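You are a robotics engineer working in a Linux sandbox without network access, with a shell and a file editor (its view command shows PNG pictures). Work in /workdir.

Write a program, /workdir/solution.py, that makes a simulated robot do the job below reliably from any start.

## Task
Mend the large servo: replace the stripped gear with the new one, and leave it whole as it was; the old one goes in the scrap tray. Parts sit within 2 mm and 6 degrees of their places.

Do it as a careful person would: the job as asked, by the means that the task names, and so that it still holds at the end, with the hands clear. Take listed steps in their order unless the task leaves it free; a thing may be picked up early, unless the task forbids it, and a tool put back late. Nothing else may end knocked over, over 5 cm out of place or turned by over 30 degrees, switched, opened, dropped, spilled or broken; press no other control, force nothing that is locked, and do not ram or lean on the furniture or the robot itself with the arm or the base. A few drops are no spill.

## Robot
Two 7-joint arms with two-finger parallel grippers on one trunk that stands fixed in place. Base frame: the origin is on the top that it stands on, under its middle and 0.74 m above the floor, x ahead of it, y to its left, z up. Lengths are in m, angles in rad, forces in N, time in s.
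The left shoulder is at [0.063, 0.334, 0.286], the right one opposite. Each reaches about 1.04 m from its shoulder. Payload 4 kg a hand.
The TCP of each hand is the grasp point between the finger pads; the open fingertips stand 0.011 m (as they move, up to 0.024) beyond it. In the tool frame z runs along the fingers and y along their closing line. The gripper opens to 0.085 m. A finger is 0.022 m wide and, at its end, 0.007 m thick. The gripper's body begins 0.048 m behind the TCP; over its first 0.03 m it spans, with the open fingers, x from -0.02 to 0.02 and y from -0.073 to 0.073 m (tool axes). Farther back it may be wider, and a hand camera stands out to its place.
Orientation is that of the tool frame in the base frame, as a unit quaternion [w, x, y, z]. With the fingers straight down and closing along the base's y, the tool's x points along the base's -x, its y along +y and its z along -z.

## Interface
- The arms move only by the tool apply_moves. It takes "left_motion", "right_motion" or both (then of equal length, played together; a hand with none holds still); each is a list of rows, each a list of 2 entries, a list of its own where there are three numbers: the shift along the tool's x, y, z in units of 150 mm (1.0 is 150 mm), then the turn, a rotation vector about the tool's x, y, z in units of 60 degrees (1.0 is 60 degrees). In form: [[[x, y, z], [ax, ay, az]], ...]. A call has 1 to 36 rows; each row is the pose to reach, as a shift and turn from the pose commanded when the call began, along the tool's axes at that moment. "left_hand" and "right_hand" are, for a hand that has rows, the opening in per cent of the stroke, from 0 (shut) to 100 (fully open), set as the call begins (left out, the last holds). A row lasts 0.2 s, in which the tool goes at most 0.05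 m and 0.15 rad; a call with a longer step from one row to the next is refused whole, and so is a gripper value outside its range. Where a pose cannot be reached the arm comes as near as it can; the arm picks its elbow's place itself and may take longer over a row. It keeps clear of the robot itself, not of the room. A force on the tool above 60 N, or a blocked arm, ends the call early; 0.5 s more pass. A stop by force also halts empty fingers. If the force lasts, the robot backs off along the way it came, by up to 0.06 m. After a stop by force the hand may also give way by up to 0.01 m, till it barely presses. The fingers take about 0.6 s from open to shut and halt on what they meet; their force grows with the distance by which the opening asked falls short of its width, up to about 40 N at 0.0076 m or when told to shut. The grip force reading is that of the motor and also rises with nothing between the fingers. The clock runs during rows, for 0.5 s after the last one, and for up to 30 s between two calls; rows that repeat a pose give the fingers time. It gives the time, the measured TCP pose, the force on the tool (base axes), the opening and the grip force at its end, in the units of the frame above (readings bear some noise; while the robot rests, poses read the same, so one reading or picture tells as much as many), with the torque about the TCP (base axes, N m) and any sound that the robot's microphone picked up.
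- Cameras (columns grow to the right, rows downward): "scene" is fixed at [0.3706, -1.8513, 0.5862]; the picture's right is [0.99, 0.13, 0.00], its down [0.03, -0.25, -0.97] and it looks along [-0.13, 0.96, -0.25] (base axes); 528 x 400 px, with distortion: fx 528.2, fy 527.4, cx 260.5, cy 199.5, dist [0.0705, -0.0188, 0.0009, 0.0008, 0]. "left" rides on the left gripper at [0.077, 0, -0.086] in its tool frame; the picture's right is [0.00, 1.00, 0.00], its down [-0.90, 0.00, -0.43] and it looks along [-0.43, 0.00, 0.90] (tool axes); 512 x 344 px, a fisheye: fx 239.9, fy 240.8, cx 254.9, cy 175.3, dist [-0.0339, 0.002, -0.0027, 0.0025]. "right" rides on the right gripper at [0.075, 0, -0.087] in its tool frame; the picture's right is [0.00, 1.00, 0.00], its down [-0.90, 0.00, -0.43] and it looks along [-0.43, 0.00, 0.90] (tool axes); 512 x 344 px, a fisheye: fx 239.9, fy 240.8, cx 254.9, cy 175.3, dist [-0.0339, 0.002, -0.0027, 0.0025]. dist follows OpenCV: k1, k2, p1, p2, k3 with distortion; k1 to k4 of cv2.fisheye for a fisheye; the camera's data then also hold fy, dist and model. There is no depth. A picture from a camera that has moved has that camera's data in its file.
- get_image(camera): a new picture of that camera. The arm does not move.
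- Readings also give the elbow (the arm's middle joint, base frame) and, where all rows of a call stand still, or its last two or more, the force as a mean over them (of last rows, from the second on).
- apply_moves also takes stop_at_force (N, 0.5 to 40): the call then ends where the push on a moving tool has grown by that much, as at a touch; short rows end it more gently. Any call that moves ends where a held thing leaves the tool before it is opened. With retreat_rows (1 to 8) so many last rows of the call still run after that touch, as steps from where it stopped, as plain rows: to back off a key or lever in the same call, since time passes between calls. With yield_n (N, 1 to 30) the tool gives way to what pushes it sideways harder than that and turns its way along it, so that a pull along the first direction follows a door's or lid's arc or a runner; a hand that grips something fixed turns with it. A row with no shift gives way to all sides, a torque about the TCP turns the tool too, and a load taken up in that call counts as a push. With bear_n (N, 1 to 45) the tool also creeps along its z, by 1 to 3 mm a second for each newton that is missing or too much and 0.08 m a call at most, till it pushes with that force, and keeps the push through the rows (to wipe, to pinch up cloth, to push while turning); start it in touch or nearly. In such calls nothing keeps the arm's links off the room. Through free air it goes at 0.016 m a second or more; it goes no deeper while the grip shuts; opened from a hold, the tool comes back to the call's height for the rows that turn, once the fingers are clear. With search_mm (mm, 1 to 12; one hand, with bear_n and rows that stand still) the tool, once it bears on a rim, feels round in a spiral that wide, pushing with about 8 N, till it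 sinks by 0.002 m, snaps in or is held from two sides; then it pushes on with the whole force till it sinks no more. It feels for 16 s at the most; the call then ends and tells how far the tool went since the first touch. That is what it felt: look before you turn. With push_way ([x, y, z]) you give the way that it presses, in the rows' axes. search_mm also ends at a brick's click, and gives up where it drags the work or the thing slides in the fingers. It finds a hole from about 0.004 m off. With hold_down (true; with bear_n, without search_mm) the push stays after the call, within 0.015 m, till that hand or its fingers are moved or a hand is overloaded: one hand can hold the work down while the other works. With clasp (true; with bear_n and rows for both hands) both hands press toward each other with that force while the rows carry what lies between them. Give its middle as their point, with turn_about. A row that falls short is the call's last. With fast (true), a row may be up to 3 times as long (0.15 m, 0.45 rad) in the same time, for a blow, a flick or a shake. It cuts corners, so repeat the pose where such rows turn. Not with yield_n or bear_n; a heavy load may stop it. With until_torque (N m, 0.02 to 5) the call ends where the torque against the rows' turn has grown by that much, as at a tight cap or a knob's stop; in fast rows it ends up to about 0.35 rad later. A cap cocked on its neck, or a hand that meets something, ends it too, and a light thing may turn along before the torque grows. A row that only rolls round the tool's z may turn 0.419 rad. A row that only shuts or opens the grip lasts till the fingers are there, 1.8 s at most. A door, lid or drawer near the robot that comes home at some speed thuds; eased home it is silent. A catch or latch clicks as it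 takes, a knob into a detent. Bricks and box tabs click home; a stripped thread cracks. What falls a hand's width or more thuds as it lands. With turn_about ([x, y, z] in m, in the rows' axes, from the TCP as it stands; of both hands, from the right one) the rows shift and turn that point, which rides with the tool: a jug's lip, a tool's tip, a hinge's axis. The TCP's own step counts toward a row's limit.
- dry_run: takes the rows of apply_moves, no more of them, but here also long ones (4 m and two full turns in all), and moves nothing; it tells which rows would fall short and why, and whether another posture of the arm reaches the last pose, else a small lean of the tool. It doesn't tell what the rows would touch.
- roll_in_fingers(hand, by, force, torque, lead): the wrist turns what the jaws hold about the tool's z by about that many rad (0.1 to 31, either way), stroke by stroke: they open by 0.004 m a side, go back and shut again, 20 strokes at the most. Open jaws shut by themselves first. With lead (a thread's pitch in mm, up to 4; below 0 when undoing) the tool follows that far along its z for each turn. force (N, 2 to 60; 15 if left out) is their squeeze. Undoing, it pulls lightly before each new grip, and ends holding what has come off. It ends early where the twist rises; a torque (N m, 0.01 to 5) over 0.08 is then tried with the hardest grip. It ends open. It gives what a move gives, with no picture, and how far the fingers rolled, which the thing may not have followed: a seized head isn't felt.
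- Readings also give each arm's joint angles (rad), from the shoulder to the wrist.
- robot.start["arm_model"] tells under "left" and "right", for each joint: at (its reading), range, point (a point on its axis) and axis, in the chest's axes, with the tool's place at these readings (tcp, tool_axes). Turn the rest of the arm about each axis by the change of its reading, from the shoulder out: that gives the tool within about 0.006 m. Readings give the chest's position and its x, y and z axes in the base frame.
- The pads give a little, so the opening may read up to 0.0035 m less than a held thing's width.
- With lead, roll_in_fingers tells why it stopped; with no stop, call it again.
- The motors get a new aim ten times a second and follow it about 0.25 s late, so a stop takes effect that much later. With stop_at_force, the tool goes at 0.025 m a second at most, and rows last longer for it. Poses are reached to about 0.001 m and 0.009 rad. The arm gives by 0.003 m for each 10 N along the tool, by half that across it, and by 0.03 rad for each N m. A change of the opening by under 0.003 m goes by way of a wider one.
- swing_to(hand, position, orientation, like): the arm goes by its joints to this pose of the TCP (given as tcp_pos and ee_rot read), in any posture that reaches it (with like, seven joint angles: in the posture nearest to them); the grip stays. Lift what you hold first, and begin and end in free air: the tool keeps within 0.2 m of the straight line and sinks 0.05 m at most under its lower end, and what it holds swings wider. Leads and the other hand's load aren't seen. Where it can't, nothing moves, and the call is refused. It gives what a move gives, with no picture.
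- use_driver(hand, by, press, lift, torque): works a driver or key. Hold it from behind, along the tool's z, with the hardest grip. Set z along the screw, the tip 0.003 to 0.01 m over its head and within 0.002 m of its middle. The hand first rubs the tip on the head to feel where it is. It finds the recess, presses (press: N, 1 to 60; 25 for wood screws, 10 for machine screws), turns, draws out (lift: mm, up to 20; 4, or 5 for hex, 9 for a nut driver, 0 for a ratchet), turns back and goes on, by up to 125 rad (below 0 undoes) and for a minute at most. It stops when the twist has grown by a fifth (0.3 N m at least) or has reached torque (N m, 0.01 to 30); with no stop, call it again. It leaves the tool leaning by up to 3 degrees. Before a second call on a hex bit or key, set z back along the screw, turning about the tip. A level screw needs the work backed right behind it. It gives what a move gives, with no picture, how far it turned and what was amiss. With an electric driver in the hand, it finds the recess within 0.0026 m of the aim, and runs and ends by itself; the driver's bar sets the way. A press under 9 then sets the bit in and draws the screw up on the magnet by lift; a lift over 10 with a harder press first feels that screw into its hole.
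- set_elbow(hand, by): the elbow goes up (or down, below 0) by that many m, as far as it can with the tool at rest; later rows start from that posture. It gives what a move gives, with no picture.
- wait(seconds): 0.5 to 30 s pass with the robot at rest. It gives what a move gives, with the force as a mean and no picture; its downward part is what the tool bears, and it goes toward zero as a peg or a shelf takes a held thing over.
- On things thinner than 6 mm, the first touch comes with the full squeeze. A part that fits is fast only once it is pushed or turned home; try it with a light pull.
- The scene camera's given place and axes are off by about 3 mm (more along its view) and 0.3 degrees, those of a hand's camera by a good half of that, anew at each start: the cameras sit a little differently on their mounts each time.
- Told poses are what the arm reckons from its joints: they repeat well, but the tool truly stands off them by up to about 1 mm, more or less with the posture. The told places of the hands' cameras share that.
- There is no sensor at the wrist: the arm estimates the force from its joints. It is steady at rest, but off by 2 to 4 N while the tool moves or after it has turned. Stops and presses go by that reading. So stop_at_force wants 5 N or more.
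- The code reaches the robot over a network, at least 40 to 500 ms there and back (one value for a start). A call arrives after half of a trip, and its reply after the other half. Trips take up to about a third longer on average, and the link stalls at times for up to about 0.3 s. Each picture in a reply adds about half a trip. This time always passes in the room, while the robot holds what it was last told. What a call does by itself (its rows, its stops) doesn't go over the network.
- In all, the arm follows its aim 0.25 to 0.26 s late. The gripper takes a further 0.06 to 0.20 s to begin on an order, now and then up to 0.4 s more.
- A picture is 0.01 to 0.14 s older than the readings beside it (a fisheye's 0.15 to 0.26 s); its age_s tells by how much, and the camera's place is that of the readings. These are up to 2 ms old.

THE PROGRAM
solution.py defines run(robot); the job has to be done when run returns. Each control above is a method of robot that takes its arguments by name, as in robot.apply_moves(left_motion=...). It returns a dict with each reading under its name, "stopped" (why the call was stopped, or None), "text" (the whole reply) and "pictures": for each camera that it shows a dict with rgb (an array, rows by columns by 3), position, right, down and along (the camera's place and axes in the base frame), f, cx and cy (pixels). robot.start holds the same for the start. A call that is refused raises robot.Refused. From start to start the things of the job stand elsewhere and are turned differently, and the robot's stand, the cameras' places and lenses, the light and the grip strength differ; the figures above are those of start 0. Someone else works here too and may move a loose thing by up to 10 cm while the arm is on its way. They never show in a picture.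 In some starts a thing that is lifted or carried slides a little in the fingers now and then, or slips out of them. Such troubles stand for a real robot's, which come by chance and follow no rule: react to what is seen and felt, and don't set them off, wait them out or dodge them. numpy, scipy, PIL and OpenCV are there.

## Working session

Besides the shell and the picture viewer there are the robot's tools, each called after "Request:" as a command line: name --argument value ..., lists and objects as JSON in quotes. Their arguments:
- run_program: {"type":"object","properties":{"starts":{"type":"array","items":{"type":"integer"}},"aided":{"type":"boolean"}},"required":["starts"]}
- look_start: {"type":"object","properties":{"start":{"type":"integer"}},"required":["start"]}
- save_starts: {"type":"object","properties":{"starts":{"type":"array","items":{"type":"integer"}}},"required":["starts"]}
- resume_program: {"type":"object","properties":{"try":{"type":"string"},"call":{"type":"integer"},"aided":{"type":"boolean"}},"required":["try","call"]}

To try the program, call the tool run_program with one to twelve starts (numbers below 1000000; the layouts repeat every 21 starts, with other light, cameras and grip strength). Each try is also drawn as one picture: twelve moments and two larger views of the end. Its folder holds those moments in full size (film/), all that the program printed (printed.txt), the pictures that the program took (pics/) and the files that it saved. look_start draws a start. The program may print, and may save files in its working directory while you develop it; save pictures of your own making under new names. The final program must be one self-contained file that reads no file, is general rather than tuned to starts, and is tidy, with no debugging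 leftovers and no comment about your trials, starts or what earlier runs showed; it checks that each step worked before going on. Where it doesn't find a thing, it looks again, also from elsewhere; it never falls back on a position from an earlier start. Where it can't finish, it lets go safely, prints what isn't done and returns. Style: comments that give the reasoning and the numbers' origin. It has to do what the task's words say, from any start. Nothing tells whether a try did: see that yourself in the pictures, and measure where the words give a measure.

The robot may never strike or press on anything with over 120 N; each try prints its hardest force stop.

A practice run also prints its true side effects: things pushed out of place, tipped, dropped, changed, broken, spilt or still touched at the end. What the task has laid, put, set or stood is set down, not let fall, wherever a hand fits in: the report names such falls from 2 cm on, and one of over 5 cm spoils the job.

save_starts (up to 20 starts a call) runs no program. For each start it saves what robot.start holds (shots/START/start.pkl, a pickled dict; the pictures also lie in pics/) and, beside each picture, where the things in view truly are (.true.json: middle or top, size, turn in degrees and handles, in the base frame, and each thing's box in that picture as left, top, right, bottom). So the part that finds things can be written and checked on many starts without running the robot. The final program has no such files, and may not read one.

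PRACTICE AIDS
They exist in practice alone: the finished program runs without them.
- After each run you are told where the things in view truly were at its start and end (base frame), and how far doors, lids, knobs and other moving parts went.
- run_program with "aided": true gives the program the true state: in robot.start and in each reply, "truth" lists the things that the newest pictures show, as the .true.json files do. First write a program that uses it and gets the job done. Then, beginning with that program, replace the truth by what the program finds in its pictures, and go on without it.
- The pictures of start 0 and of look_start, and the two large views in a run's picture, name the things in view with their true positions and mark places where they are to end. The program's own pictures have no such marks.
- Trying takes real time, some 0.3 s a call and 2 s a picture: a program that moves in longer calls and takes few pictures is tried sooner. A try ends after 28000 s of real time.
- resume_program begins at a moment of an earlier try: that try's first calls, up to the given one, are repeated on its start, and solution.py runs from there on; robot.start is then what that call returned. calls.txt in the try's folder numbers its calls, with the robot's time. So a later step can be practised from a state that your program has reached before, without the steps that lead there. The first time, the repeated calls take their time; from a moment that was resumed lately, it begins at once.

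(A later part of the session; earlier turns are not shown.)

```bash
cd /workdir && cat dev/p3_vision.py dev/p4_bench.py
```

```text
# ======================================================================
# Seeing
# ======================================================================

# The green bench top in a picture in which white things come out grey. Each picture is
# scaled to this, which takes out the light's strength and the camera's colour cast.
BENCH_COLOUR = np.array([93.0, 118.0, 96.0], np.float32)


def ramp(value, zero, one):
    return np.clip((value - zero) / (one - zero), 0, 1)


def sample(image, pixels):
    """The image at these (..., 2) pixel places; 0 outside it."""
    grid = pixels.reshape(len(pixels), -1, 2).astype(np.float32)
    values = cv2.remap(image, grid, None, cv2.INTER_LINEAR)
    return values.reshape(pixels.shape[:-1] + image.shape[2:])


def disc(radius):
    """A round kernel with this radius in cells."""
    span = np.arange(-int(np.ceil(radius)), int(np.ceil(radius)) + 1)
    return (np.hypot(*np.meshgrid(span, span)) <= radius).astype(np.uint8)


def blot(image, pixels):
    cv2.fillConvexPoly(image, cv2.convexHull(np.round(pixels).astype(np.int32)), 0)


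class View:
    """A hand camera's picture. mount is the correction of that camera's place, in the tool frame."""

    def __init__(self, picture, tool, opening, mount, bare_points, pillars):
        self.picture, self.tool, self.mount = picture, tool, mount
        self.axes = np.array([picture["right"], picture["down"], picture["along"]], float)
        rgb = cv2.GaussianBlur(picture["rgb"].astype(np.float32), (0, 0), 0.7)
        self.seen = self._unhidden(opening, pillars)
        pixels = self.project(bare_points)
        bench = sample(rgb, pixels)[sample(self.seen, pixels) > 0.99] + 1
        if len(bench) > 20:
            # Some of these points are hidden behind things, and are less green for it.
            green = np.log(bench) @ [-0.5, 1, -0.5]
            rgb *= BENCH_COLOUR / np.median(bench[green > np.percentile(green, 80) - 0.08], axis=0)
        self.bright = rgb.mean(2) / BENCH_COLOUR.mean()
        # Ratios of the channels don't change in a shadow; the 6 keeps the grain of dark pixels down.
        red, green, blue = cv2.split(np.log(rgb + 6))
        self.red_green, self.green_blue = red - green, green - blue
        self._likeness = {}

    @property
    def position(self):
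        return self.picture["position"] + self.tool.R @ self.mount

    def scale(self, point):
        """Pixels to a metre there."""
        return self.picture["f"] / np.linalg.norm(point - self.position)

    def project(self, points):
        x, y, z = np.moveaxis((points - self.position) @ self.axes.T, -1, 0)
        aside = np.hypot(x, y) + 1e-9
        angle = np.minimum(np.arctan2(aside, z), 1.5)
        scale = angle * np.polyval(np.r_[self.picture["dist"][::-1], 1], angle ** 2) / aside
        return np.stack([self.picture["cx"] + self.picture["f"] * x * scale,
                         self.picture["cy"] + self.picture["fy"] * y * scale], -1)

    def _unhidden(self, opening, pillars):
        """1 where the picture shows the room: inside the lens's circle, and beside the fingers
        and the pillars (the trunk and the arms' feet, which are as grey as a gear)."""
        rows, columns = self.picture["rgb"].shape[:2]
        seen = np.zeros((rows, columns), np.float32)
        cv2.circle(seen, (round(self.picture["cx"]), round(self.picture["cy"])), columns // 2 - 6, 1, -1)
        half, tip = opening / 2, finger_reach(opening)
        pad = list(itertools.product((-0.011, 0.011), (half, half + 0.007), (tip - 0.001, tip - 0.04)))
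        back = list(itertools.product((-0.008, 0.008), (half, half + 0.016), (tip - 0.006, tip - 0.04)))
        links = [(x, y, z) for x in (-0.021, 0.021) for y, z in
                 ((half, tip - 0.04), (half + 0.034, tip - 0.046), (0.075, -0.06), (0.004, -0.07))]
        palm = list(itertools.product((-0.021, 0.021), (0, 0.04), (-0.046, -0.075)))
        for corners, side in itertools.product((pad, back, links, palm), (-1, 1)):
            blot(seen, self.project(self.tool.apply(np.multiply(corners, [1, side, 1]))))
        for a, b, radius in pillars:
            for centre in np.linspace(a, b, 2 + int(1.5 * np.linalg.norm(np.subtract(a, b)) / radius)):
                sight = unit(centre - self.position)
                if sight @ self.axes[2] > 0.2:
                    blot(seen, self.project(Pose(centre, turn(tip_over(sight))).apply(cylinder(2 * radius, 0, 0))))
        return cv2.erode(seen, disc(1))

    def past(self, things, level):
        """This view, less what these things hide of anything that lies at this height."""
        view = copy.copy(self)
        view.seen = self.seen.copy()
        for thing in things:
            for corners in map(thing.pose.apply, thing.pieces):
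                if corners[:, 2].max() > level and (unit(corners - self.position) @ self.axes[2]).min() > 0.1:
                    corners[:, 2] = np.maximum(corners[:, 2], level)
                    blot(view.seen, self.project(corners + 0.002 * unit(corners - corners.mean(0))))
        return view

    def likeness(self, colour):
        """From 0 to 1, how much each pixel looks like this colour. Each ramp lies halfway
        between the readings of that material and of the ones it has to be told from."""
        if colour not in self._likeness:
            rg, gb = self.red_green, self.green_blue
            green, warm = (gb - rg) / 2, rg + gb
            if colour == "bench":
                like = ramp(green, 0.08, 0.15) * ramp(np.abs(warm), 0.4, 0.3) * ramp(self.bright, 0.1, 0.2)
            elif colour == "steel":
                like = ramp(green, 0.16, 0.06) * ramp(warm, 0.55, 0.3) * ramp(warm, -0.45, -0.22)
            elif colour == "plain":     # the white and the grey plastic
                like = ramp(green, 0.17, 0.09) * ramp(warm, 0.55, 0.35) * ramp(warm, -0.25, -0.08) * ramp(self.bright, 0.1, 0.25)
            elif colour == "red":
                like = ramp(rg, 0.2, 0.6) * ramp(gb - 0.5 * rg, 0.25, 0.0)
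            elif colour == "blue":
                like = ramp(warm, -0.25, -0.45) * ramp(gb, 0.0, -0.15)
            else:   # the yellow plastic and the brass differ only in brightness
                like = ramp(gb, 0.35, 0.8) * ramp(rg - 0.5 * gb, 0.15, -0.05) * ramp(rg, -0.1, 0.05)
            self._likeness[colour] = like.astype(np.float32)
        return self._likeness[colour]

    def outline(self, thing, pose):
        """Points on the thing (base frame) that lie on its silhouette, about 2 pixels apart,
        their pixels, and the silhouette's outward normals there."""
        hulls = []
        for piece in thing.pieces:
            corners = pose.apply(piece)
            pixels = self.project(corners)
            order = cv2.convexHull(pixels.astype(np.float32), returnPoints=False)[:, 0]
            hulls.append((corners[order], pixels[order]))
        points, onward = [], []
        for corners, pixels in hulls:
            edges = np.roll(corners, -1, 0) - corners
            ends = np.r_[0, np.cumsum(np.linalg.norm(np.roll(pixels, -1, 0) - pixels, axis=1))]
            at = np.interp(np.arange(0.5, ends[-1], 2.0), ends, np.arange(len(ends)))
            edge = at.astype(int)
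            here = corners[edge] + (at - edge)[:, None] * edges[edge]
            shown, spots = np.ones(len(here), bool), self.project(here)
            for _, other in hulls:
                if other is not pixels:
                    outward = unit(np.roll(other, -1, 0) - other) @ [[0, -1], [1, 0]]
                    shown &= (spots @ outward.T - (other * outward).sum(1)).max(1) > 0.7
            points.append(here[shown])
            onward.append(edges[edge][shown])
        points, onward = np.vstack(points), np.vstack(onward)
        pixels = self.project(points)
        return points, pixels, unit(self.project(points + 0.01 * onward) - pixels) @ [[0, -1], [1, 0]]

    def edges(self, thing, pose, reach):
        """Where the thing's colour ends, within reach (m) of its silhouette: the points, how their
        pixels move outward per metre that they move, how far out the edge is, and how clear it is."""
        points, pixels, normals = self.outline(thing, pose)
        if not len(points):
            return points, points, np.zeros(0), np.zeros(0)
        span = np.ceil(reach * self.scale(pose.p)) + 3
        steps = np.arange(-span, span + 0.1, 0.5)
        across = pixels[:, None] + steps[:, None] * normals[:, None]
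        drop = -ndimage.gaussian_filter1d(sample(self.likeness(thing.colour), across), 2.0, order=1, mode="nearest")
        drop *= ndimage.minimum_filter1d(sample(self.seen, across), 5) > 0.99
        best = 1 + np.argmax((drop * (1 - 0.4 * (steps / span) ** 2))[:, 1:-1], axis=1)
        before, peak, after = (drop[np.arange(len(drop)), best + k] for k in (-1, 0, 1))
        out = steps[best] + 0.25 * np.clip((after - before) / np.maximum(2 * peak - before - after, 1e-6), -2, 2)
        # A full step in a picture blurred by a pixel falls by about 0.14 in half a pixel.
        clear = ramp(np.minimum(before, after), 0.03, 0.11) * (sample(self.seen, pixels) > 0.99)
        moves = np.stack([((self.project(points + 1e-4 * axis) - pixels) * normals).sum(1) / 1e-4
                          for axis in np.eye(3)], 1)
        return points, moves, out, clear

    def dot(self, hole, pose, reach):
        """The darkest dot within reach (m) of where a hole should show, given like two edges."""
        x, z, diameter, _ = hole
        point = pose.apply([x, 0, z])
        pixel = self.project(point)
        steps = np.arange(-1, 1.01, 0.1) * (reach * self.scale(point) + 1)
        offsets = np.stack(np.meshgrid(steps, steps), -1).reshape(-1, 2)
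        ring = self.project(pose.apply(cylinder(1.6 * diameter, z, z, x)[:24:2])) - pixel
        # A bore is a quarter to two thirds darker than all round it, which a shadow or a flank isn't.
        rim = sample(self.bright, pixel + offsets[:, None] + ring).min(1)
        depth = 1 - sample(self.bright, pixel + offsets[:, None] + 0.2 * ring).mean(1) / (rim + 0.01)
        best = np.argmax(depth)
        moves = (self.project(point + 1e-4 * np.eye(3)) - pixel).T / 1e-4
        return np.array([point, point]), moves, offsets[best], np.full(2, ramp(depth[best], 0.05, 0.22))

    def faces(self, hole, pose):
        """From 0 to 1, how well a hole shows; from over 60 degrees aside, or under 3 pixels wide, it doesn't."""
        x, z, diameter, way = hole
        point = pose.apply([x, 0, z])
        return (ramp(way * pose.axis @ unit(self.position - point), 0.5, 0.75)
                * ramp(diameter * self.scale(point), 3, 4.5) * sample(self.seen, self.project(point[None]))[0])

    def silhouette(self, thing, pose):
        inside = np.zeros(self.seen.shape, np.uint8)
        for piece in thing.pieces:
            pixels = self.project(pose.apply(piece))
            pixels -= 0.5 * unit(pixels - pixels.mean(0))      # the filling adds half a pixel
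            cv2.fillConvexPoly(inside, cv2.convexHull(np.round(16 * pixels).astype(np.int32)), 1, shift=4)
        return inside

    def agreement(self, thing, pose):
        """Overlap (0 to 1) of the silhouette with the thing's colour in and 4 mm round it,
        and the share of the silhouette that is in sight."""
        inside = self.silhouette(thing, pose)
        rim = cv2.dilate(inside, disc(min(0.004 * self.scale(pose.p) + 1, 12))) - inside
        like = self.likeness(thing.colour) * self.seen
        in_sight = (inside * self.seen).sum()
        overlap = (inside * like).sum() / (in_sight + (rim * like).sum() + 1)
        for hole in thing.holes:
            if weight := self.faces(hole, pose):
                overlap *= 1 + weight * (0.35 * self.dot(hole, pose, 0.0005)[3][0] - 0.3)
        return overlap, in_sight / (inside.sum() + 1.0)


def agreement(views, thing, pose):
    overlap, in_sight = np.array([view.agreement(thing, pose) for view in views]).T
    return overlap @ in_sight / max(in_sight.sum(), 0.3)


def fit(views, members, pose, leeway, reach=0.008, axes=np.eye(3), mount=None):
    """Move a pose until the silhouettes of its members, (thing, pose in that frame), lie on
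    the edges in the views.

    leeway: how far it may be off along and about the three axes (m, rad; 0 holds it fixed).
    mount: a camera's correction, which is then found too, in place.
    """
    leeway = np.r_[leeway, np.full(3, 0.0 if mount is None else 0.002), 0.5]
    pivot = members[0][1].apply(members[0][0].middle)
    total = np.zeros(10)       # in units of the leeway; the last is how far colours bleed outward, in pixels
    for within in np.geomspace(reach, 0.0012, 7):
        rows, misses, weights = [], [], []
        for view, (thing, offset) in itertools.product(views, members):
            # A dot counts as much as ten points on an edge, and doesn't bleed.
            clues = [(view.edges(thing, pose * offset, within), 1.0, 1.0)]
            clues += [(view.dot(hole, pose * offset, within), 10 * weight, 0.0)
                      for hole in thing.holes if (weight := view.faces(hole, pose * offset))]
            for (points, moves, out, clear), weight, bleeds in clues:
                out = out - bleeds * total[9] * leeway[9]
                own = -moves @ view.tool.R if view.mount is mount else 0 * moves
                rows.append(np.c_[moves @ axes, np.cross(points - pose.apply(pivot), moves) @ axes,
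                                  own, np.full(len(out), bleeds)])
                misses.append(out)
                weights.append(weight * clear / (1 + (out / (0.4 + 0.3 * within * np.linalg.norm(moves, axis=1))) ** 2))
        rows, misses, weights = np.vstack(rows) * leeway, np.concatenate(misses), np.concatenate(weights)
        step = np.linalg.solve(rows.T @ (weights[:, None] * rows) + np.eye(10), rows.T @ (weights * misses) - total)
        step /= max(1.0, np.linalg.norm((step * leeway)[3:6]) / 0.3)
        total += step
        step *= leeway
        R = turn(axes @ step[3:6]) @ pose.R
        pose = Pose(pose.apply(pivot) + axes @ step[:3] - R @ pivot, R)
        if mount is not None:
            mount += step[6:9]
    return pose


ON_A_LEVEL = np.array([0.02, 0.02, 0.0, 0.0, 0.0, 0.5])
UPRIGHT = np.array([0.02, 0.02, 0.02, 0.0, 0.0, 0.5])
ANY_WAY = np.array([0.02, 0.02, 0.02, 0.5, 0.5, 0.5])


def fit_thing(views, thing, pose, leeway, **options):
    found = fit(views, [(thing, Pose([0, 0, 0]))], pose, leeway, **options)
    if thing.round:     # a silhouette doesn't show its turn, so that stays as it was
        found.R = pose.R @ turn(tip_over(pose.R.T @ found.axis))
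    return found
# ======================================================================
# The map of the bench
# ======================================================================

CELL = 0.005
GRID = np.dstack(np.meshgrid(np.arange(-0.2, 0.8, CELL), np.arange(-1.0, 1.0, CELL), 0.0, indexing="ij"))
TALLEST = 0.27                       # the leaflet on its stand
LEVELS = (0.0, 0.01, 0.02, 0.035, 0.05, 0.07, 0.09, 0.12, 0.16, 0.21)
WALL = 9.0


def cells_under(points):
    """Their rows and their columns."""
    cells = np.round((points[..., :2] - GRID[0, 0, :2]) / CELL)
    return tuple(np.moveaxis(np.clip(cells, 0, np.array(GRID.shape[:2]) - 1).astype(np.int32), -1, 0))


def footprint(points, margin=0.0):
    """The cells under the convex hull of these points."""
    hull = cv2.convexHull(np.stack(cells_under(points)[::-1], 1))
    under = cv2.fillConvexPoly(np.zeros(GRID.shape[:2], np.uint8), hull, 1)
    return cv2.dilate(under, disc(margin / CELL)) > 0


def around(values, outer, inner=0.0):
    """For each cell, the mean of the values between these distances from it."""
    kernel = disc(outer / CELL).astype(np.float32)
    if inner:
        hole = disc(inner / CELL)
        kernel -= np.pad(hole, (len(kernel) - len(hole)) // 2)
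    return cv2.filter2D(values.astype(np.float32), -1, kernel / kernel.sum())


class Bench:
    """How high things may stand on each cell. What hasn't been seen counts as taken."""

    def __init__(self, things):
        self.things = things
        self.pillars = []                # where the robot stands; the arms keep clear of that by its model
        self.ignored = []                # what is no obstacle just now, such as the part being taken
        self.carved = np.full(GRID.shape[:2], TALLEST, np.float32)
        self.indoors = np.zeros(GRID.shape[:2], bool)
        self._state, self._heights = None, {}

    def no_wall_between(self, points):
        self.indoors = footprint(np.vstack([GRID[self.indoors], points]))

    def bare_points(self):
        """Points of the bare top. Before any picture: the strip that the robot itself stands on."""
        bare = self.carved == 0
        if not bare.any():
            bare = footprint(box(0.3, 0.6, 0, 0) + [0.15, 0, 0])
        return GRID[::3, ::3][bare[::3, ::3]]

    def carve(self, view):
        """The air is free wherever the bench's top is seen through it. Gives the cells seen bare."""
        top = cv2.erode((view.likeness("bench") * view.seen > 0.5).astype(np.uint8), disc(1.5))
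        _, labels, stats, _ = cv2.connectedComponentsWithStats(top, connectivity=4)
        # Small green patches are print, such as the squares of a chess diagram.
        top = (top * (stats[:, cv2.CC_STAT_AREA] > 2500)[labels]).astype(np.float32)
        for level in LEVELS[::-1]:
            free = sample(top, view.project(GRID + level * UP)) > 0.99
            self.carved = np.where(free, np.minimum(self.carved, np.float32(level)), self.carved)
        if free.any():
            self.no_wall_between(GRID[free])
        return free

    def known(self, but=()):
        return [thing for thing in self.things if thing.pose is not None and thing not in but]

    def heights(self, radius=0.0):
        """The greatest height of anything unknown within this radius of each cell."""
        state = [self.carved, self.indoors] + [thing.pose for thing in self.things]
        if self._state is None or any(now is not then for now, then in zip(state, self._state)):
            heights = self.carved.copy()
            # Carving leaves a skirt round a thing, so what has a model is taken out of the map.
            for thing in self.known():
                heights[footprint(thing.pose.apply(thing.corners), 0.025)] = 0
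            for pillar in self.pillars:
                heights[footprint(pillar + cylinder(0.16, 0, 0))] = 0
            self._state, self._heights = state, {0: np.where(self.indoors, heights, np.float32(WALL))}
        cells = int(np.ceil(radius / CELL))
        if cells not in self._heights:
            self._heights[cells] = cv2.dilate(self._heights[0], disc(cells))
        return self._heights[cells]

    def headroom(self, centres, radii):
        """How far spheres (..., k, 3) with these k radii are clear of the bench and of all that is on it."""
        rows, columns = cells_under(centres)
        under = [self.heights(radius)[rows[..., k], columns[..., k]] for k, radius in enumerate(radii)]
        gaps = centres[..., 2] - np.stack(under, -1)
        for thing in self.known(but=self.ignored):
            near = np.linalg.norm(centres - thing.place, axis=-1) < thing.radius + radii + 0.04
            local = thing.pose.inverse().apply(centres[near])
            for piece in thing.pieces:       # each by the box round it; its place is good to 2 mm
                outside = local - np.clip(local, piece.min(0), piece.max(0))
                gaps[near] = np.minimum(gaps[near], np.linalg.norm(outside, axis=1) - 0.002)
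        return gaps - radii
```

```bash
cd /workdir && cat dev/p6_scout.py
```

```text
# ======================================================================
# Finding things
# ======================================================================

def presence(views, colour, level):
    """For each cell, how much of this colour the views show at this height over it; near views count most."""
    total, weights = 0.0, 2.0
    for view in views:
        points = GRID + level * UP
        pixels = view.project(points)
        weight = sample(view.seen, pixels) / ((points - view.position) ** 2).sum(2) ** 1.5
        total, weights = total + weight * sample(view.likeness(colour), pixels), weights + weight
    return total / weights


def peak(score, least):
    """The place that scores highest, or None if even that is under the least."""
    return GRID.reshape(-1, 3)[np.argmax(score)] if score.max() > least else None


def resting(thing, spot, R):
    """The thing turned like this, with its middle over the spot and its lowest point at the spot's height."""
    return Pose(spot - (R @ thing.middle) * [1, 1, 0] - (thing.corners @ R[2]).min() * UP, R)


def lowest(thing, pose):
    return pose.apply(thing.corners)[:, 2].min()


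class Scout:
    """Takes the pictures, keeps the map up to date and finds the things."""

    def __init__(self, link, bench, arms):
        self.link, self.bench, self.arms = link, bench, arms
        self.views, self.bare = [], []   # the newest views, and the cells that the last three showed bare

    def look(self, arm):
        picture = self.link.call("get_image", camera=arm.name)["pictures"][arm.name]
        view = View(picture, arm.measured, arm.width, arm.mount, self.bench.bare_points(),
                    TRUNK + [arm.foot, arm.other.foot])
        self.views, self.bare = self.views[-11:] + [view], self.bare[-2:] + [self.bench.carve(view)]
        return view

    def survey(self):
        """Both hands look at the bench from high up, and find out where they can wait."""
        # No wall stands in the robot, or between its arms and where its hands are.
        self.bench.pillars = [0 * UP] + [arm.foot[0] for arm in self.arms]
        for arm in self.arms:
            self.bench.no_wall_between(arm.foot[0] + cylinder(0.28, 0, 0))
            self.bench.no_wall_between(arm.stations(0, 0.3).p + cylinder(0.24, 0, 0))
            self.bench.no_wall_between(arm.pose.p + cylinder(0.22, 0, 0))
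        # The arm on whose side both hands stand has to make way first.
        order = sorted(self.arms, key=lambda arm: -arm.side * (arm.pose.p[1] + arm.other.pose.p[1]))
        for arm in order:
            arm.travel(arm.stations(0, 0.3), STROKE)
        for arm in order:
            self.look(arm)
        for arm in order:
            arm.choose_home()
        for arm in order:
            if arm.travel(arm.stations(-60, 0.28)):
                self.look(arm)

    def look_at(self, arm, point, earlier=()):
        """A close view of the point, from another side than the earlier ones. None if there is none."""
        yaw, lean, away, aside = combinations(all_round(12), (0, -0.25, 0.25, 0.6), (0.085, 0.13, 0.2, 0.3),
                                              ((0, 0), (0.06, 0), (0, 0.07), (0, -0.07)))
        axes = tool_down(yaw, lean)
        tools = Pose(point - Pose(0 * UP, axes).apply(np.c_[aside, away]), axes)
        sights = unit(tools.apply(CAMERA_IN_TOOL) - point)
        rays = point + sights[:, None] * np.linspace(0.03, 0.15, 7)[:, None]
        hidden = self.bench.headroom(rays, np.full(7, 0.008)) < 0
        for a, b, radius in TRUNK + [arm.foot, arm.other.foot]:
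            hidden |= distance_to_segment(rays, a, b) < radius + 0.01
        cost = 12 * away + 3 * np.abs(lean) + 12 * np.hypot(*aside.T) + 2 * hidden.any(1) + 0.5 * hidden.sum(1)
        for view in earlier:
            apart = np.linalg.norm(sights - unit(view.position - point), axis=1)
            cost += 2 * ramp(apart, 0.6, 0) + 2 * ramp(np.abs(wrap(yaw - view.tool.yaw)), np.pi / 2, 0)
        opening = STROKE if arm.part is None else None
        cost[arm.room(tools, STROKE, arm.load(opening or arm.width)) < 0.005] = np.inf
        return None if arm.travel_to_best(tools, cost, opening) is None else self.look(arm)

    def look_round(self, point, count):
        """So many close views of the point, by the first arm that gets there."""
        views = []
        for arm in self.arms:
            while len(views) < count and (view := self.look_at(arm, point, views)):
                views.append(view)
        return views

    def search(self, thing, near, views, score, inspect):
        """Inspect the places that score best, and look from ever farther off till one passes."""
        lookouts = GRID[::30, ::30][self.bench.indoors[::30, ::30]]
        lookouts = [near * [1, 1, 0], *lookouts[np.argsort(np.linalg.norm(lookouts - near, axis=1))[:12]]]
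        tried, fresh = [], []
        while len(tried) < 12:
            # The pictures of parts on the leaflet lie on something tall.
            likely = (ramp(around(self.bench.heights() < 0.13, 0.1), 0.3, 0.7)
                      * ramp(np.linalg.norm(GRID - near, axis=2), 1.5, 0.1))
            for spot in tried:
                likely[np.linalg.norm(GRID - spot, axis=2) < 0.03] *= 0.35
            # A faint spot is worth a close look only once the wide looks have shown nothing better.
            spot = peak(score(views) * likely, 0.2 + 0.015 * len(lookouts)) if views else None
            if spot is not None:
                tried.append(spot)
                thing.pose = inspect(spot)
                if thing.pose is not None:
                    return
            elif lookouts:
                views = fresh = fresh[-1:] + self.look_round(lookouts.pop(0) + 0.07 * UP, 1)
            else:
                break
        raise Missing(f"the {thing.name} is nowhere to be seen")

    def best_fit(self, views, thing, guesses, leeway, doubt=lambda pose: 0.0):
        """Fit the most promising guesses. Gives the best pose and its agreement with the views."""
        guesses = sorted(guesses, key=lambda pose: doubt(pose) - agreement(views, thing, pose))[:8]
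        poses = [fit_thing(views, thing, pose, leeway) for pose in guesses]
        best = max(poses, key=lambda pose: agreement(views, thing, pose) - doubt(pose))
        return best, agreement(views, thing, best)

    def find_servo(self, servo, cover, wheel):
        """A red box with blue round it, and a yellow wheel that tells its ends apart."""
        members = [(cover, cover.seat), (wheel, wheel.seat)]

        def score(views):
            red = around(presence(views, "red", 0.065), 0.025)
            return 4 * red * ramp(around(presence(views, "blue", 0.005), 0.06), 0.02, 0.12)

        def inspect(spot):
            self.arms.sort(key=lambda arm: abs(np.linalg.norm(spot - arm.foot[0]) - 0.45))
            views = self.look_round(spot + 0.065 * UP, 2)
            if len(views) < 2:
                return None
            poses = [fit(views, members, Pose(spot, turn_z(yaw)), ON_A_LEVEL, 0.015) for yaw in all_round(8)]
            scores = [min(agreement(views, part, pose * seat) for part, seat in members) for pose in poses]
            return poses[np.argmax(scores)] if max(scores) > 0.45 else None

        self.search(servo, np.array([0.2, 0.0, 0.0]), self.views, score, inspect)

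    def calibrate(self, arm, servo, cover, wheel):
        """Seen from three sides, the servo shows both where it is and how the camera really sits."""
        point = servo.pose.p + 0.065 * UP
        views = [view for view in self.views
                 if view.mount is arm.mount and np.linalg.norm(view.tool.p - point) < 0.12]
        while len(views) < 3 and (view := self.look_at(arm, point, views)):
            views.append(view)
        if len(views) < 2:
            raise Trouble("the servo can't be seen from near")
        servo.pose = fit(views, [(cover, cover.seat), (wheel, wheel.seat)], servo.pose, ON_A_LEVEL, mount=arm.mount)

    def find_tray(self, tray, near, views=()):
        def score(views):
            steel = presence(views, tray.colour, 0.012)
            return around(steel, 0.035) - 1.5 * around(steel, 0.085, 0.07)

        def inspect(spot):
            views = [view.past(self.bench.known(), 0.012) for view in self.look_round(spot + 0.06 * UP, 2)]
            if len(views) < 2:
                return None
            pose, match = self.best_fit(views, tray, [Pose(spot, turn_z(yaw / 2)) for yaw in all_round(8)], ON_A_LEVEL)
            return pose if match > 0.7 else None

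        self.search(tray, near, views, score, inspect)

    def part_score(self, views, part, floor=0.0):
        """For each cell, how much it looks like a patch of the part's colour and size."""
        level = floor + part.middle[2] + 0.003
        like = presence([view.past(self.hiding(part), level) for view in views], part.colour, level)
        return around(like, 0.8 * part.half_width) - 1.5 * around(like, part.radius + 0.02, part.radius + 0.008)

    def hiding(self, thing):
        """The known things that may hide this one. The tray hides only what can't be told from its steel."""
        return [other for other in self.bench.known(but=[thing]) if thing.colour == "plain" or other.colour != "steel"]

    def find_part(self, part, near, views=()):
        self.search(part, near, views, lambda some: self.part_score(some, part), lambda spot: self.inspect(part, spot))

    def inspect(self, part, spot):
        """How the part lies within 4 cm of this spot, by three close views; None if it isn't there."""
        floor = spot[2]
        views = self.look_round(spot + 0.01 * UP, 3)
        if len(views) < 2:
            return None
        spot = peak(self.part_score(views, part, floor) * (np.linalg.norm((GRID - spot)[..., :2], axis=2) < 0.04), 0.15)
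        if spot is None:
            return None
        views = [view.past(self.hiding(part), floor + part.middle[2]) for view in views]
        if part.round:
            turns = [turn_z(yaw) @ turn_y(tilt) for yaw in all_round(6) for tilt in (0.7, 1.57, 2.1)]
            turns += [np.eye(3), turn_y(np.pi)]
        else:
            turns = [turn_z(yaw / 4) @ R for yaw in all_round(3) for R in Rotation.create_group("O").as_matrix()]
        rim = np.abs(np.linalg.norm(GRID - spot, axis=2) - part.radius - 0.01) < CELL
        alone = ramp(np.any(self.bare[-len(views):], 0)[rim].mean(), 0.6, 0.85)
        was = part.last_pose.R if part.last_pose else np.eye(3)

        def doubt(pose):
            """From above, upright and upside down look much alike; but nothing sinks into what
            bears it, and with bare bench all round it, it has nothing else to lie on."""
            height = lowest(part, pose) - floor
            change = pose.tilt if part.round else np.linalg.norm(turn_of(pose.R @ was.T))
            return 0.005 * change + 0.2 * ramp(height, -0.002, -0.008) + 0.2 * alone * ramp(height, 0.003, 0.009)

        pose, match = self.best_fit(views, part, [resting(part, spot + floor * UP, R) for R in turns], ANY_WAY, doubt)
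        if match < 0.65:
            return None
        if part.round:       # its turn doesn't show, and is taken to be what it was
            pose.R = was @ turn(tip_over(was.T @ pose.axis))
        # A free fit is good to about 7 degrees and 3 mm, so within 0.2 rad and 5 mm it stands on the bench.
        if pose.tilt < 0.2 and pose.p[2] < 0.005:
            pose = fit_thing(views, part, resting(part, pose.p * [1, 1, 0], turn_z(pose.yaw)), ON_A_LEVEL)
        return pose

    def confirm(self, arm, thing):
        """Look whether the thing still lies where it is believed to, and refine that."""
        view = self.look(arm).past(self.hiding(thing), thing.place[2])
        if view.agreement(thing, thing.pose)[1] < 0.5:
            return True          # it is hidden from here; the fingers will tell
        pose = fit_thing([view], thing, thing.pose, ON_A_LEVEL, reach=0.006)
        if agreement([view], thing, pose) > 0.68:
            thing.pose = pose
            return True
        thing.lose()
        return False
```

```bash
cd /workdir && cat dev/p7_job.py
```

```text
# ======================================================================
# The job
# ======================================================================

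CLEARANCE = 0.02         # the fingers come down this much wider than what they take


def pinch(spot, yaws, leans, cants=0.0):
    """Tool poses that have the end of the pads over the spot, and their lowest corner at its height.

    The pads (22 mm wide) touch 4 mm from their end, and the more they lean the nearer to their
    low corner. A cant tips the closing line itself, and one open finger comes down by it.
    """
    aside = -0.007 * np.clip(leans / 0.6, -1, 1)
    rise = (0.011 - np.abs(aside)) * np.abs(np.sin(leans)) + 0.004 * np.cos(leans) + 0.008 * np.abs(cants)
    touch = np.c_[aside, 0 * aside, np.full(len(aside), finger_reach(0.02) - 0.004)]
    axes = turn_z(yaws) @ turn(np.multiply.outer(cants, [1.0, 0.0, 0.0])) @ tool_down(0.0, leans)
    return (Pose(spot, axes) * Pose(-touch)).raised(rise)


def upright_grasps(part, any_way=False):
    """Tool poses, in the part's frame, that hold it as it goes on the servo.

    To be pressed home it is held within 20 degrees of its axis. Only to get it out of a tight
    place the hand may lean till the camera or the wrist nears the bench.
    """
    leans = np.arange(-4, 7) * 0.175 if any_way else np.arange(-2, 3) * 0.175
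    yaws, leans, cants, along = combinations(all_round((48 if any_way else 24) if part.round else 2), leans,
                                             (0, 0.22, -0.22) if any_way else (0,),
                                             (0,) if part.round else (0, 0.012, -0.012))
    return pinch(np.outer(along, [1, 0, 0]) + part.tips * UP, yaws, leans, cants)


def apart(a, b):
    """The distance between two poses, seen from above."""
    return np.linalg.norm((a.p - b.p)[..., :2], axis=-1)


class Job:
    def __init__(self, robot):
        self.servo, self.tray = make_servo(), make_tray()
        self.wheel, self.cover, self.output, self.stripped, self.new = self.parts = make_parts()
        for part in self.parts[:4]:
            part.seated = True
        self.bench = Bench([self.servo, self.tray, *self.parts])
        self.link = Link(robot)
        left, right = self.arms = [Arm(self.link, name, self.bench) for name in ("left", "right")]
        left.other, right.other = right, left
        self.scout = Scout(self.link, self.bench, self.arms)
        self.groping = False             # a middle gear is being felt for on the deck

    @property
    def main(self):
        """The arm that does all work on the servo; the other one only fetches and carries."""
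        return self.arms[0]

    def seat(self, part):
        return self.servo.pose * part.seat

    def seats(self, part):
        """What was taken off goes back turned as it was; the new gear may go on any way round."""
        return self.seat(part) * Pose(0 * UP, turn_z(all_round(24 if part is self.new else 1)))

    # ---- choosing grasps

    def effort(self, arm, part, tools, width, on_seat):
        # Held off its middle, a part is more easily twisted out of true.
        if not on_seat:
            return arm.effort(tools, min(width + CLEARANCE, STROKE), -tools.axis) + 50 * apart(tools, part.pose)
        effort = arm.effort(tools, width + CLEARANCE, tips_fit=True) + 50 * apart(tools, self.seat(part))
        if part in (self.stripped, self.new):
            # The middle gear has the motor's pinion on one side and a pin on the other:
            # the fingers fit in only across the servo, within 15 degrees.
            effort[np.abs(tools.R[:, :, 1] @ self.servo.pose.R[:, 0]) > 0.27] = np.inf
        return effort

    def grasps_to_move(self, arm, part):
        """Any way to get hold of it: grasps in its frame, their efforts, and the width held."""
        if part.pose.tilt < 0.9:
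            grasps, width = upright_grasps(part, any_way=not part.seated), part.grip
            if self.groping:             # just over the deck, and wide enough for a gear at its edge
                grasps, width = grasps.raised(0.002 - part.tips), 0.036
            efforts = self.effort(arm, part, part.pose * grasps, width, part.seated)
            if part.seated or np.isfinite(efforts).any():
                return grasps, efforts + 2 * (np.pi - grasps.tilt) + 8 * np.abs(grasps.R[:, 2, 1]), width
        # It has toppled: close along a level line across its axis, so that a lean of the hand rights it.
        if part.round:
            across = np.cross(part.pose.axis, UP)
            yaws = np.arctan2(across[1], across[0]) + np.pi / 2 + all_round(2 if np.linalg.norm(across) > 0.4 else 24)
            width = 2 * part.radius
        else:
            side = int(abs(part.pose.R[2, 1]) < 0.7)
            yaws = np.arctan2(part.pose.R[1, side], part.pose.R[0, side]) + np.pi / 2 + all_round(2)
            width = 2 * part.corners[:, side].max()
        # Where room is short they come askew, and turn it as they shut.
        yaws, skews, leans = combinations(yaws, (0, 0.2, -0.2, 0.4, -0.4), np.linspace(-0.75, 1.2, 14))
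        floor = max(part.place[2] - 0.006, lowest(part, part.pose) + 0.002, 0.002)
        tools = pinch(np.r_[part.place[:2], floor], yaws + skews, leans)
        grasps = part.pose.inverse() * tools
        righting = np.arctan2(grasps.R[:, 2, 0], -grasps.R[:, 2, 2])
        efforts = self.effort(arm, part, tools, width, False)
        return grasps, efforts + 4 * (righting - 0.2) ** 2 + 2 * leans ** 2 + 20 * np.abs(skews), width

    def grasps_to_mount(self, part):
        """Grasps with which the main arm can both take it and seat it, their efforts, and the width held."""
        grasps = upright_grasps(part)
        self.bench.ignored = [other for other in self.parts if other.seated] + [part]     # those above will be off
        at_seat = np.min([self.effort(self.main, part, seat * grasps, part.grip, True) for seat in self.seats(part)], 0)
        self.bench.ignored = [part]
        return grasps, self.effort(self.main, part, part.pose * grasps, part.grip, False) + 2 * at_seat, part.grip

    # ---- taking

    def locate(self, part):
        """Find the part again if it was lost."""
        self.bench.ignored = [part]
        if part.pose is not None:
            return
        seat = self.seat(part)
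        over_servo = apart(part.last_pose, self.servo.pose) < 0.06 and part.last_pose.p[2] > 0.04
        # A plain gear can't be told from the dark grey deck by its colour, so it is felt for there, once.
        self.groping = over_servo and part.colour == "plain" and not self.groping
        if self.groping:
            part.pose, part.seated = seat, True
        elif over_servo and part.colour != "plain":
            part.seated = True
            part.pose = self.scout.inspect(part, seat.p - 0.003 * UP)
            part.seated = part.pose is not None and part.pose.tilt < 0.2 and apart(part.pose, seat) < 0.004
        if part.pose is None:
            self.scout.find_part(part, part.last_pose.p)

    def pick(self, arm, part, grasps, efforts, width):
        opening = min(width + CLEARANCE, STROKE)
        # From its seat a part is drawn straight up; elsewhere the hand comes and goes along its fingers.
        tools = part.pose * grasps
        ways = np.where(part.seated, UP, -tools.axis)
        index = arm.travel_to_best(tools.shifted(LIFT * ways), efforts, opening)
        if index is None:
            raise Trouble(f"there is no clear way to the {part.name}")
        if part.seated:
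            self.scout.look(arm)         # for a fresh sight of the free places
        elif not self.scout.confirm(arm, part):
            raise Trouble(f"the {part.name} is no longer where it was")
        tool = part.pose * grasps[index]
        arm.slide(tool.shifted(0.03 * ways[index]))
        arm.feel(0.03, force=10, step=0.005, way=ways[index])
        amiss = None
        if np.linalg.norm(arm.measured.p - tool.p) > 0.003:
            amiss = f"the fingers met something on their way to the {part.name}"
        else:
            arm.set_fingers(0)
            # The pads give, so the opening may read up to 3.5 mm less.
            if not (0.005 if self.groping else max(width - 0.004, 0.005)) < arm.width < width + 0.003:
                amiss = f"the fingers shut to {1000 * arm.width:.1f} mm, which isn't the {part.name}"
        arm.held = arm.measured.inverse() * part.pose
        arm.held = arm.held.shifted([0, -arm.held.apply(part.middle)[1], 0])     # the fingers centre it
        part.lose()
        if amiss:
            arm.set_fingers(opening)
            raise Trouble(amiss)
        arm.part, self.groping = part, False
        arm.back_off()

    def take(self, part, arms):
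        """Have the part in hand, by the first of these arms that can get it. Gives that arm."""
        for arm in arms:
            if arm.part is part:
                return arm
        self.locate(part)
        for arm in arms:
            grasps, efforts, width = self.grasps_to_move(arm, part)
            if np.isfinite(efforts).any():
                self.pick(arm, part, grasps, efforts, width)
                return arm
        part.lose()                      # new views may show more room round it
        raise Trouble(f"neither hand can get at the {part.name}")

    # ---- putting

    def parking_spots(self, part, arms):
        """Places with room for the part and the fingers that were just seen bare and that these arms reach."""
        bare = np.any(self.scout.bare, 0) & (self.bench.headroom(GRID[:, :, None] + 0.008 * UP, np.zeros(1))[..., 0] > 0)
        clear = CELL * ndimage.distance_transform_edt(bare)[::4, ::4]
        spots, clear = GRID[::4, ::4][clear > part.radius + 0.012], clear[clear > part.radius + 0.012]
        cost = 10 * np.linalg.norm(spots - self.servo.pose.p, axis=1) + 2 * ramp(clear - part.radius, 0.035, 0.012)
        best = np.argsort(cost)[:200]
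        spots, cost = spots[best], cost[best]
        for arm in arms if len(spots) else ():
            reach = [np.isfinite(arm.effort(Pose(spots + 0.03 * UP, tool_down(yaw)), STROKE)) for yaw in all_round(4)]
            cost += 10 * ramp(np.sum(reach, 0), 3, 0)
        best = np.argsort(cost)[:20]
        return spots[best], cost[best]

    def landings(self, arm, spots, costs):
        """Tool poses that set the held part down on one of the spots, as upright as can be, and their efforts."""
        part, held = arm.part, arm.held
        upright = np.arctan2(held.axis[0], -held.axis[2])
        leans = np.r_[np.linspace(np.clip(upright, -0.75, 1.3), 0, 6), -0.2, 0.2, -0.4, 0.4, 0.7]
        spot, yaw, lean = combinations(range(len(spots)), arm.pose.yaw + all_round(12), np.unique(leans.round(2)))
        axes = Pose(0 * UP, tool_down(yaw, lean))
        tips = fingertips(arm.width)
        bottom = np.minimum(axes[:, None].apply(held.apply(part.corners))[..., 2].min(1),
                            axes[:, None].apply(tips[:, :3])[..., 2].min(1) - 0.005)
        tools = axes.shifted(spots[spot] - axes.apply(held.apply(part.middle)) * [1, 1, 0]).raised(-bottom)
        efforts = arm.effort(tools, min(arm.width + CLEARANCE, STROKE), tips_fit=True)
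        return tools, efforts + costs[spot] + 15 * np.abs(lean - upright)

    def lay_down(self, arm, spots, costs, into=None):
        """Set the held part down by touch. False if none of the spots can be reached."""
        if not len(spots):
            return False
        tools, efforts = self.landings(arm, spots, costs)
        index = arm.travel_to_best(tools.raised(LIFT), efforts)
        if index is None:
            return False
        if into is not None and not self.scout.confirm(arm, into):
            raise Trouble(f"the {into.name} is no longer where it was")
        if not arm.feel(LIFT - 0.012, force=10, step=0.005):
            arm.feel(0.02)
        if arm.measured.p[2] > tools[index].p[2] + 0.014:
            raise Trouble(f"the {arm.part.name} met something above its place")
        part, pose = arm.part, arm.measured * arm.held
        part.pose = resting(part, pose.apply(part.middle) * [1, 1, 0], turn_z(pose.yaw))
        if pose.tilt > 0.25 and into is None:
            part.lose()                  # it may come to rest either way
        self.let_go(arm)
        return True

    def let_go(self, arm):
        arm.part = None
        arm.set_fingers(arm.width + CLEARANCE / 2)
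        arm.back_off()
        self.bench.ignored = []

    def park(self, arm, taker):
        if not self.lay_down(arm, *self.parking_spots(arm.part, {arm, taker})):
            self.scout.look_at(arm, self.servo.pose.p + 0.12 * UP, self.scout.views[-2:])
            raise Trouble(f"there is no free place for the {arm.part.name}")

    def insert(self, arm, part, goal):
        """Lower the held part onto its pin or shaft till it is home."""
        def height():
            return arm.measured.p[2] - goal.p[2]

        def home(within):
            return self.link.snaps > snaps if part.snaps else height() < within

        snaps = self.link.snaps
        arm.feel(LIFT - part.engages - 0.005, force=10, step=0.005)
        for _ in range(4):
            # The arm stops up to 1 mm off its aim, and reads that well.
            arm.slide(arm.pose.shifted((goal.p - arm.measured.p) * [1, 1, 0]))
            arm.feel(height() + 0.007)
            if home(0.0015):
                return
            arm.search()
            # Anywhere but on its pin a gear stands 12 mm or more too high. Less than that
            # under the search's push means that it has slid down in the fingers.
            if home(0.007):
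                return
            # The cover catches three times (on the shaft's tip, its shoulder and the deck's edge),
            # and feeling round drags it aside, so each time it starts from the middle again.
            arm.slide(goal.raised(height() + 0.003), 0.002)
        raise Trouble(f"the {part.name} doesn't go home")

    def press(self, part, spot):
        """Push on this spot of a seated part with shut fingers. 6 N snaps it home, if it isn't yet."""
        # The closing line lies across the servo, so that the fingers' backs keep off the wheel.
        yaws, leans = combinations(np.add.outer(all_round(2), (0, 0.26, -0.26, 0.52, -0.52)).ravel(),
                                   np.arange(-2, 3) * 0.175)
        tools = part.pose * pinch(np.array(spot), yaws, leans)
        for arm in self.arms:
            if arm.travel_to_best(tools.raised(LIFT), arm.effort(tools, 0.0, tips_fit=True), 0.0) is not None:
                if not arm.feel(LIFT - 0.008, force=10, step=0.005):
                    arm.feel(0.016, force=10)
                arm.back_off()
                return

    # ---- the steps; each gives True once it is done, and is called again till then

    def find_servo(self):
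        if self.servo.pose is None:
            self.scout.survey()
            self.scout.find_servo(self.servo, self.cover, self.wheel)
        efforts = [sum(self.effort(arm, part, self.seat(part) * upright_grasps(part), part.grip, True).min()
                       for part in self.parts[:4]) for arm in self.arms]
        if not np.isfinite(min(efforts)):
            self.servo.lose()
            raise Trouble("neither arm can work on the servo")
        # Changing the arm costs new pictures, so the other one has to be clearly better.
        if efforts[1] + 2 < efforts[0]:
            self.arms.reverse()
        for part in self.parts[:4]:
            part.pose = self.seat(part)
        return True

    def measure_servo(self):
        self.scout.calibrate(self.main, self.servo, self.cover, self.wheel)
        for part in self.parts[:4]:
            part.pose = self.seat(part)
        return True

    def find_loose_things(self):
        views = self.scout.views
        if self.tray.pose is None:
            self.scout.find_tray(self.tray, self.servo.pose.p, views)
        self.scout.find_part(self.new, self.servo.pose.p, views)
        return True

    def lay_ready(self, part):
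        """Have the part stand on the bench, where the main arm can take it to its seat."""
        if all(arm.part is None for arm in self.arms):
            self.locate(part)
            standing = part.pose.tilt < 0.01 and abs(part.pose.p[2]) < 0.001
            if standing and np.isfinite(self.grasps_to_mount(part)[1]).any():
                return True
        self.park(self.take(part, self.arms), self.main)
        return False

    def scrap(self, part):
        if self.tray.pose is None:
            self.scout.find_tray(self.tray, self.tray.last_pose.p)
        # Its floor measures 92 by 72 mm; the open fingers need 25 mm on either side.
        offsets = np.array(list(itertools.product((0, -0.02, 0.02), (0, -0.01, 0.01), [TRAY_FLOOR])))
        grasps = self.tray.pose.raised(TRAY_FLOOR) * upright_grasps(part)
        arms = sorted(self.arms, key=lambda arm: np.isinf(arm.effort(grasps, 0.03, tips_fit=True)).all())
        arm = self.take(part, arms)
        if self.lay_down(arm, self.tray.pose.apply(offsets), 100 * np.hypot(*offsets[:, :2].T), self.tray):
            return True
        self.park(arm, arm.other)
        return False

    def mount(self, part):
        # After a failed attempt the part is still in hand. It is then set down and taken anew,
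        # which also puts it straight if it had slid in the fingers.
        if not self.lay_ready(part):
            return False
        arm = self.main
        self.pick(arm, part, *self.grasps_to_mount(part))
        tools = self.seats(part) * arm.held.inverse()
        index = arm.travel_to_best(tools.raised(LIFT), self.effort(arm, part, tools, part.grip, True))
        if index is None:
            raise Trouble("there is no clear way to the servo")
        self.insert(arm, part, tools[index])
        part.pose, part.seated = self.seat(part), True
        self.let_go(arm)
        return True

    def make_fast(self):
        """The push on the wheel can spring the cover. All is fast once each pop has had its snap."""
        for part, spot in ((self.cover, (-0.02, 0, 0.0235)), (self.wheel, (0, 0, 0.0155))):
            self.press(part, spot)
            if self.link.snaps >= self.link.pops:
                return True
        raise Trouble("the cover or the wheel was heard to come loose")

    def look_over(self):
        """The servo has to look as it did before it was opened."""
        views = self.scout.look_round(self.cover.place, 1)
        for part in (self.cover, self.wheel):
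            if not views or agreement(views, part, self.seat(part)) < 0.45:
                raise Trouble(f"the {part.name} isn't seen in its place")
        return True

    def clear_away(self):
        """Set down whatever is still held, and take the hands away."""
        for arm in self.arms:
            if arm.part is not None and not self.lay_down(arm, *self.parking_spots(arm.part, [arm])):
                arm.hover = arm.pose     # with no free place in reach, it goes down by touch where it is
                arm.feel(arm.pose.p[2])
                self.let_go(arm)
        for arm in self.arms:
            arm.go_home()
        return True

    def persist(self, step, *parts):
        last = "it doesn't come to lie as it should"
        for arm in self.arms:
            arm.choice, arm.shunned = None, []
        for _ in range(10):
            try:
                for arm in self.arms:
                    if arm.part is None and arm.width < 0.005:     # shut, maybe on a pin
                        arm.set_fingers(CLEARANCE)
                    arm.back_off()
                if step(*parts):
                    return
            except Missing:
                raise
            except Trouble as trouble:
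                print(f"Trying again: {trouble}.")
                last = trouble
                for arm in self.arms:
                    arm.shun_last_choice()
        raise Trouble(last)

    def mend(self):
        """Gives a line for each thing that isn't done."""
        # Everything is found before the servo is opened. The rest follows the leaflet.
        steps = [("finding the servo", self.find_servo),
                 ("measuring the servo's place", self.measure_servo),
                 ("finding the tray and the new gear", self.find_loose_things)]
        steps += [(f"taking off the {part.name}", self.lay_ready, part) for part in self.parts[:3]]
        steps += [("putting the stripped gear in the tray", self.scrap, self.stripped)]
        steps += [(f"fitting the {part.name}", self.mount, part) for part in (self.new, *self.parts[2::-1])]
        steps += [("pressing all home", self.make_fast), ("looking the servo over", self.look_over)]
        undone = []
        while steps:
            what, step, *parts = steps.pop(0)
            try:
                self.persist(step, *parts)
            except Trouble as trouble:
                undone.append(f"{what} ({trouble})")
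                # An old gear that is off its pin but lost is no reason to leave the servo open.
                if not (step == self.scrap and isinstance(trouble, Missing)):
                    break
        undone += [what for what, *_ in steps]
        try:
            self.persist(self.clear_away)
        except Trouble as trouble:
            undone.append(f"taking the hands away ({trouble})")
        return undone


def run(robot):
    undone = Job(robot).mend()
    for line in undone:
        print(f"Not done: {line}.")
    if not undone:
        print("The servo is mended, and the stripped gear lies in the scrap tray.")
```

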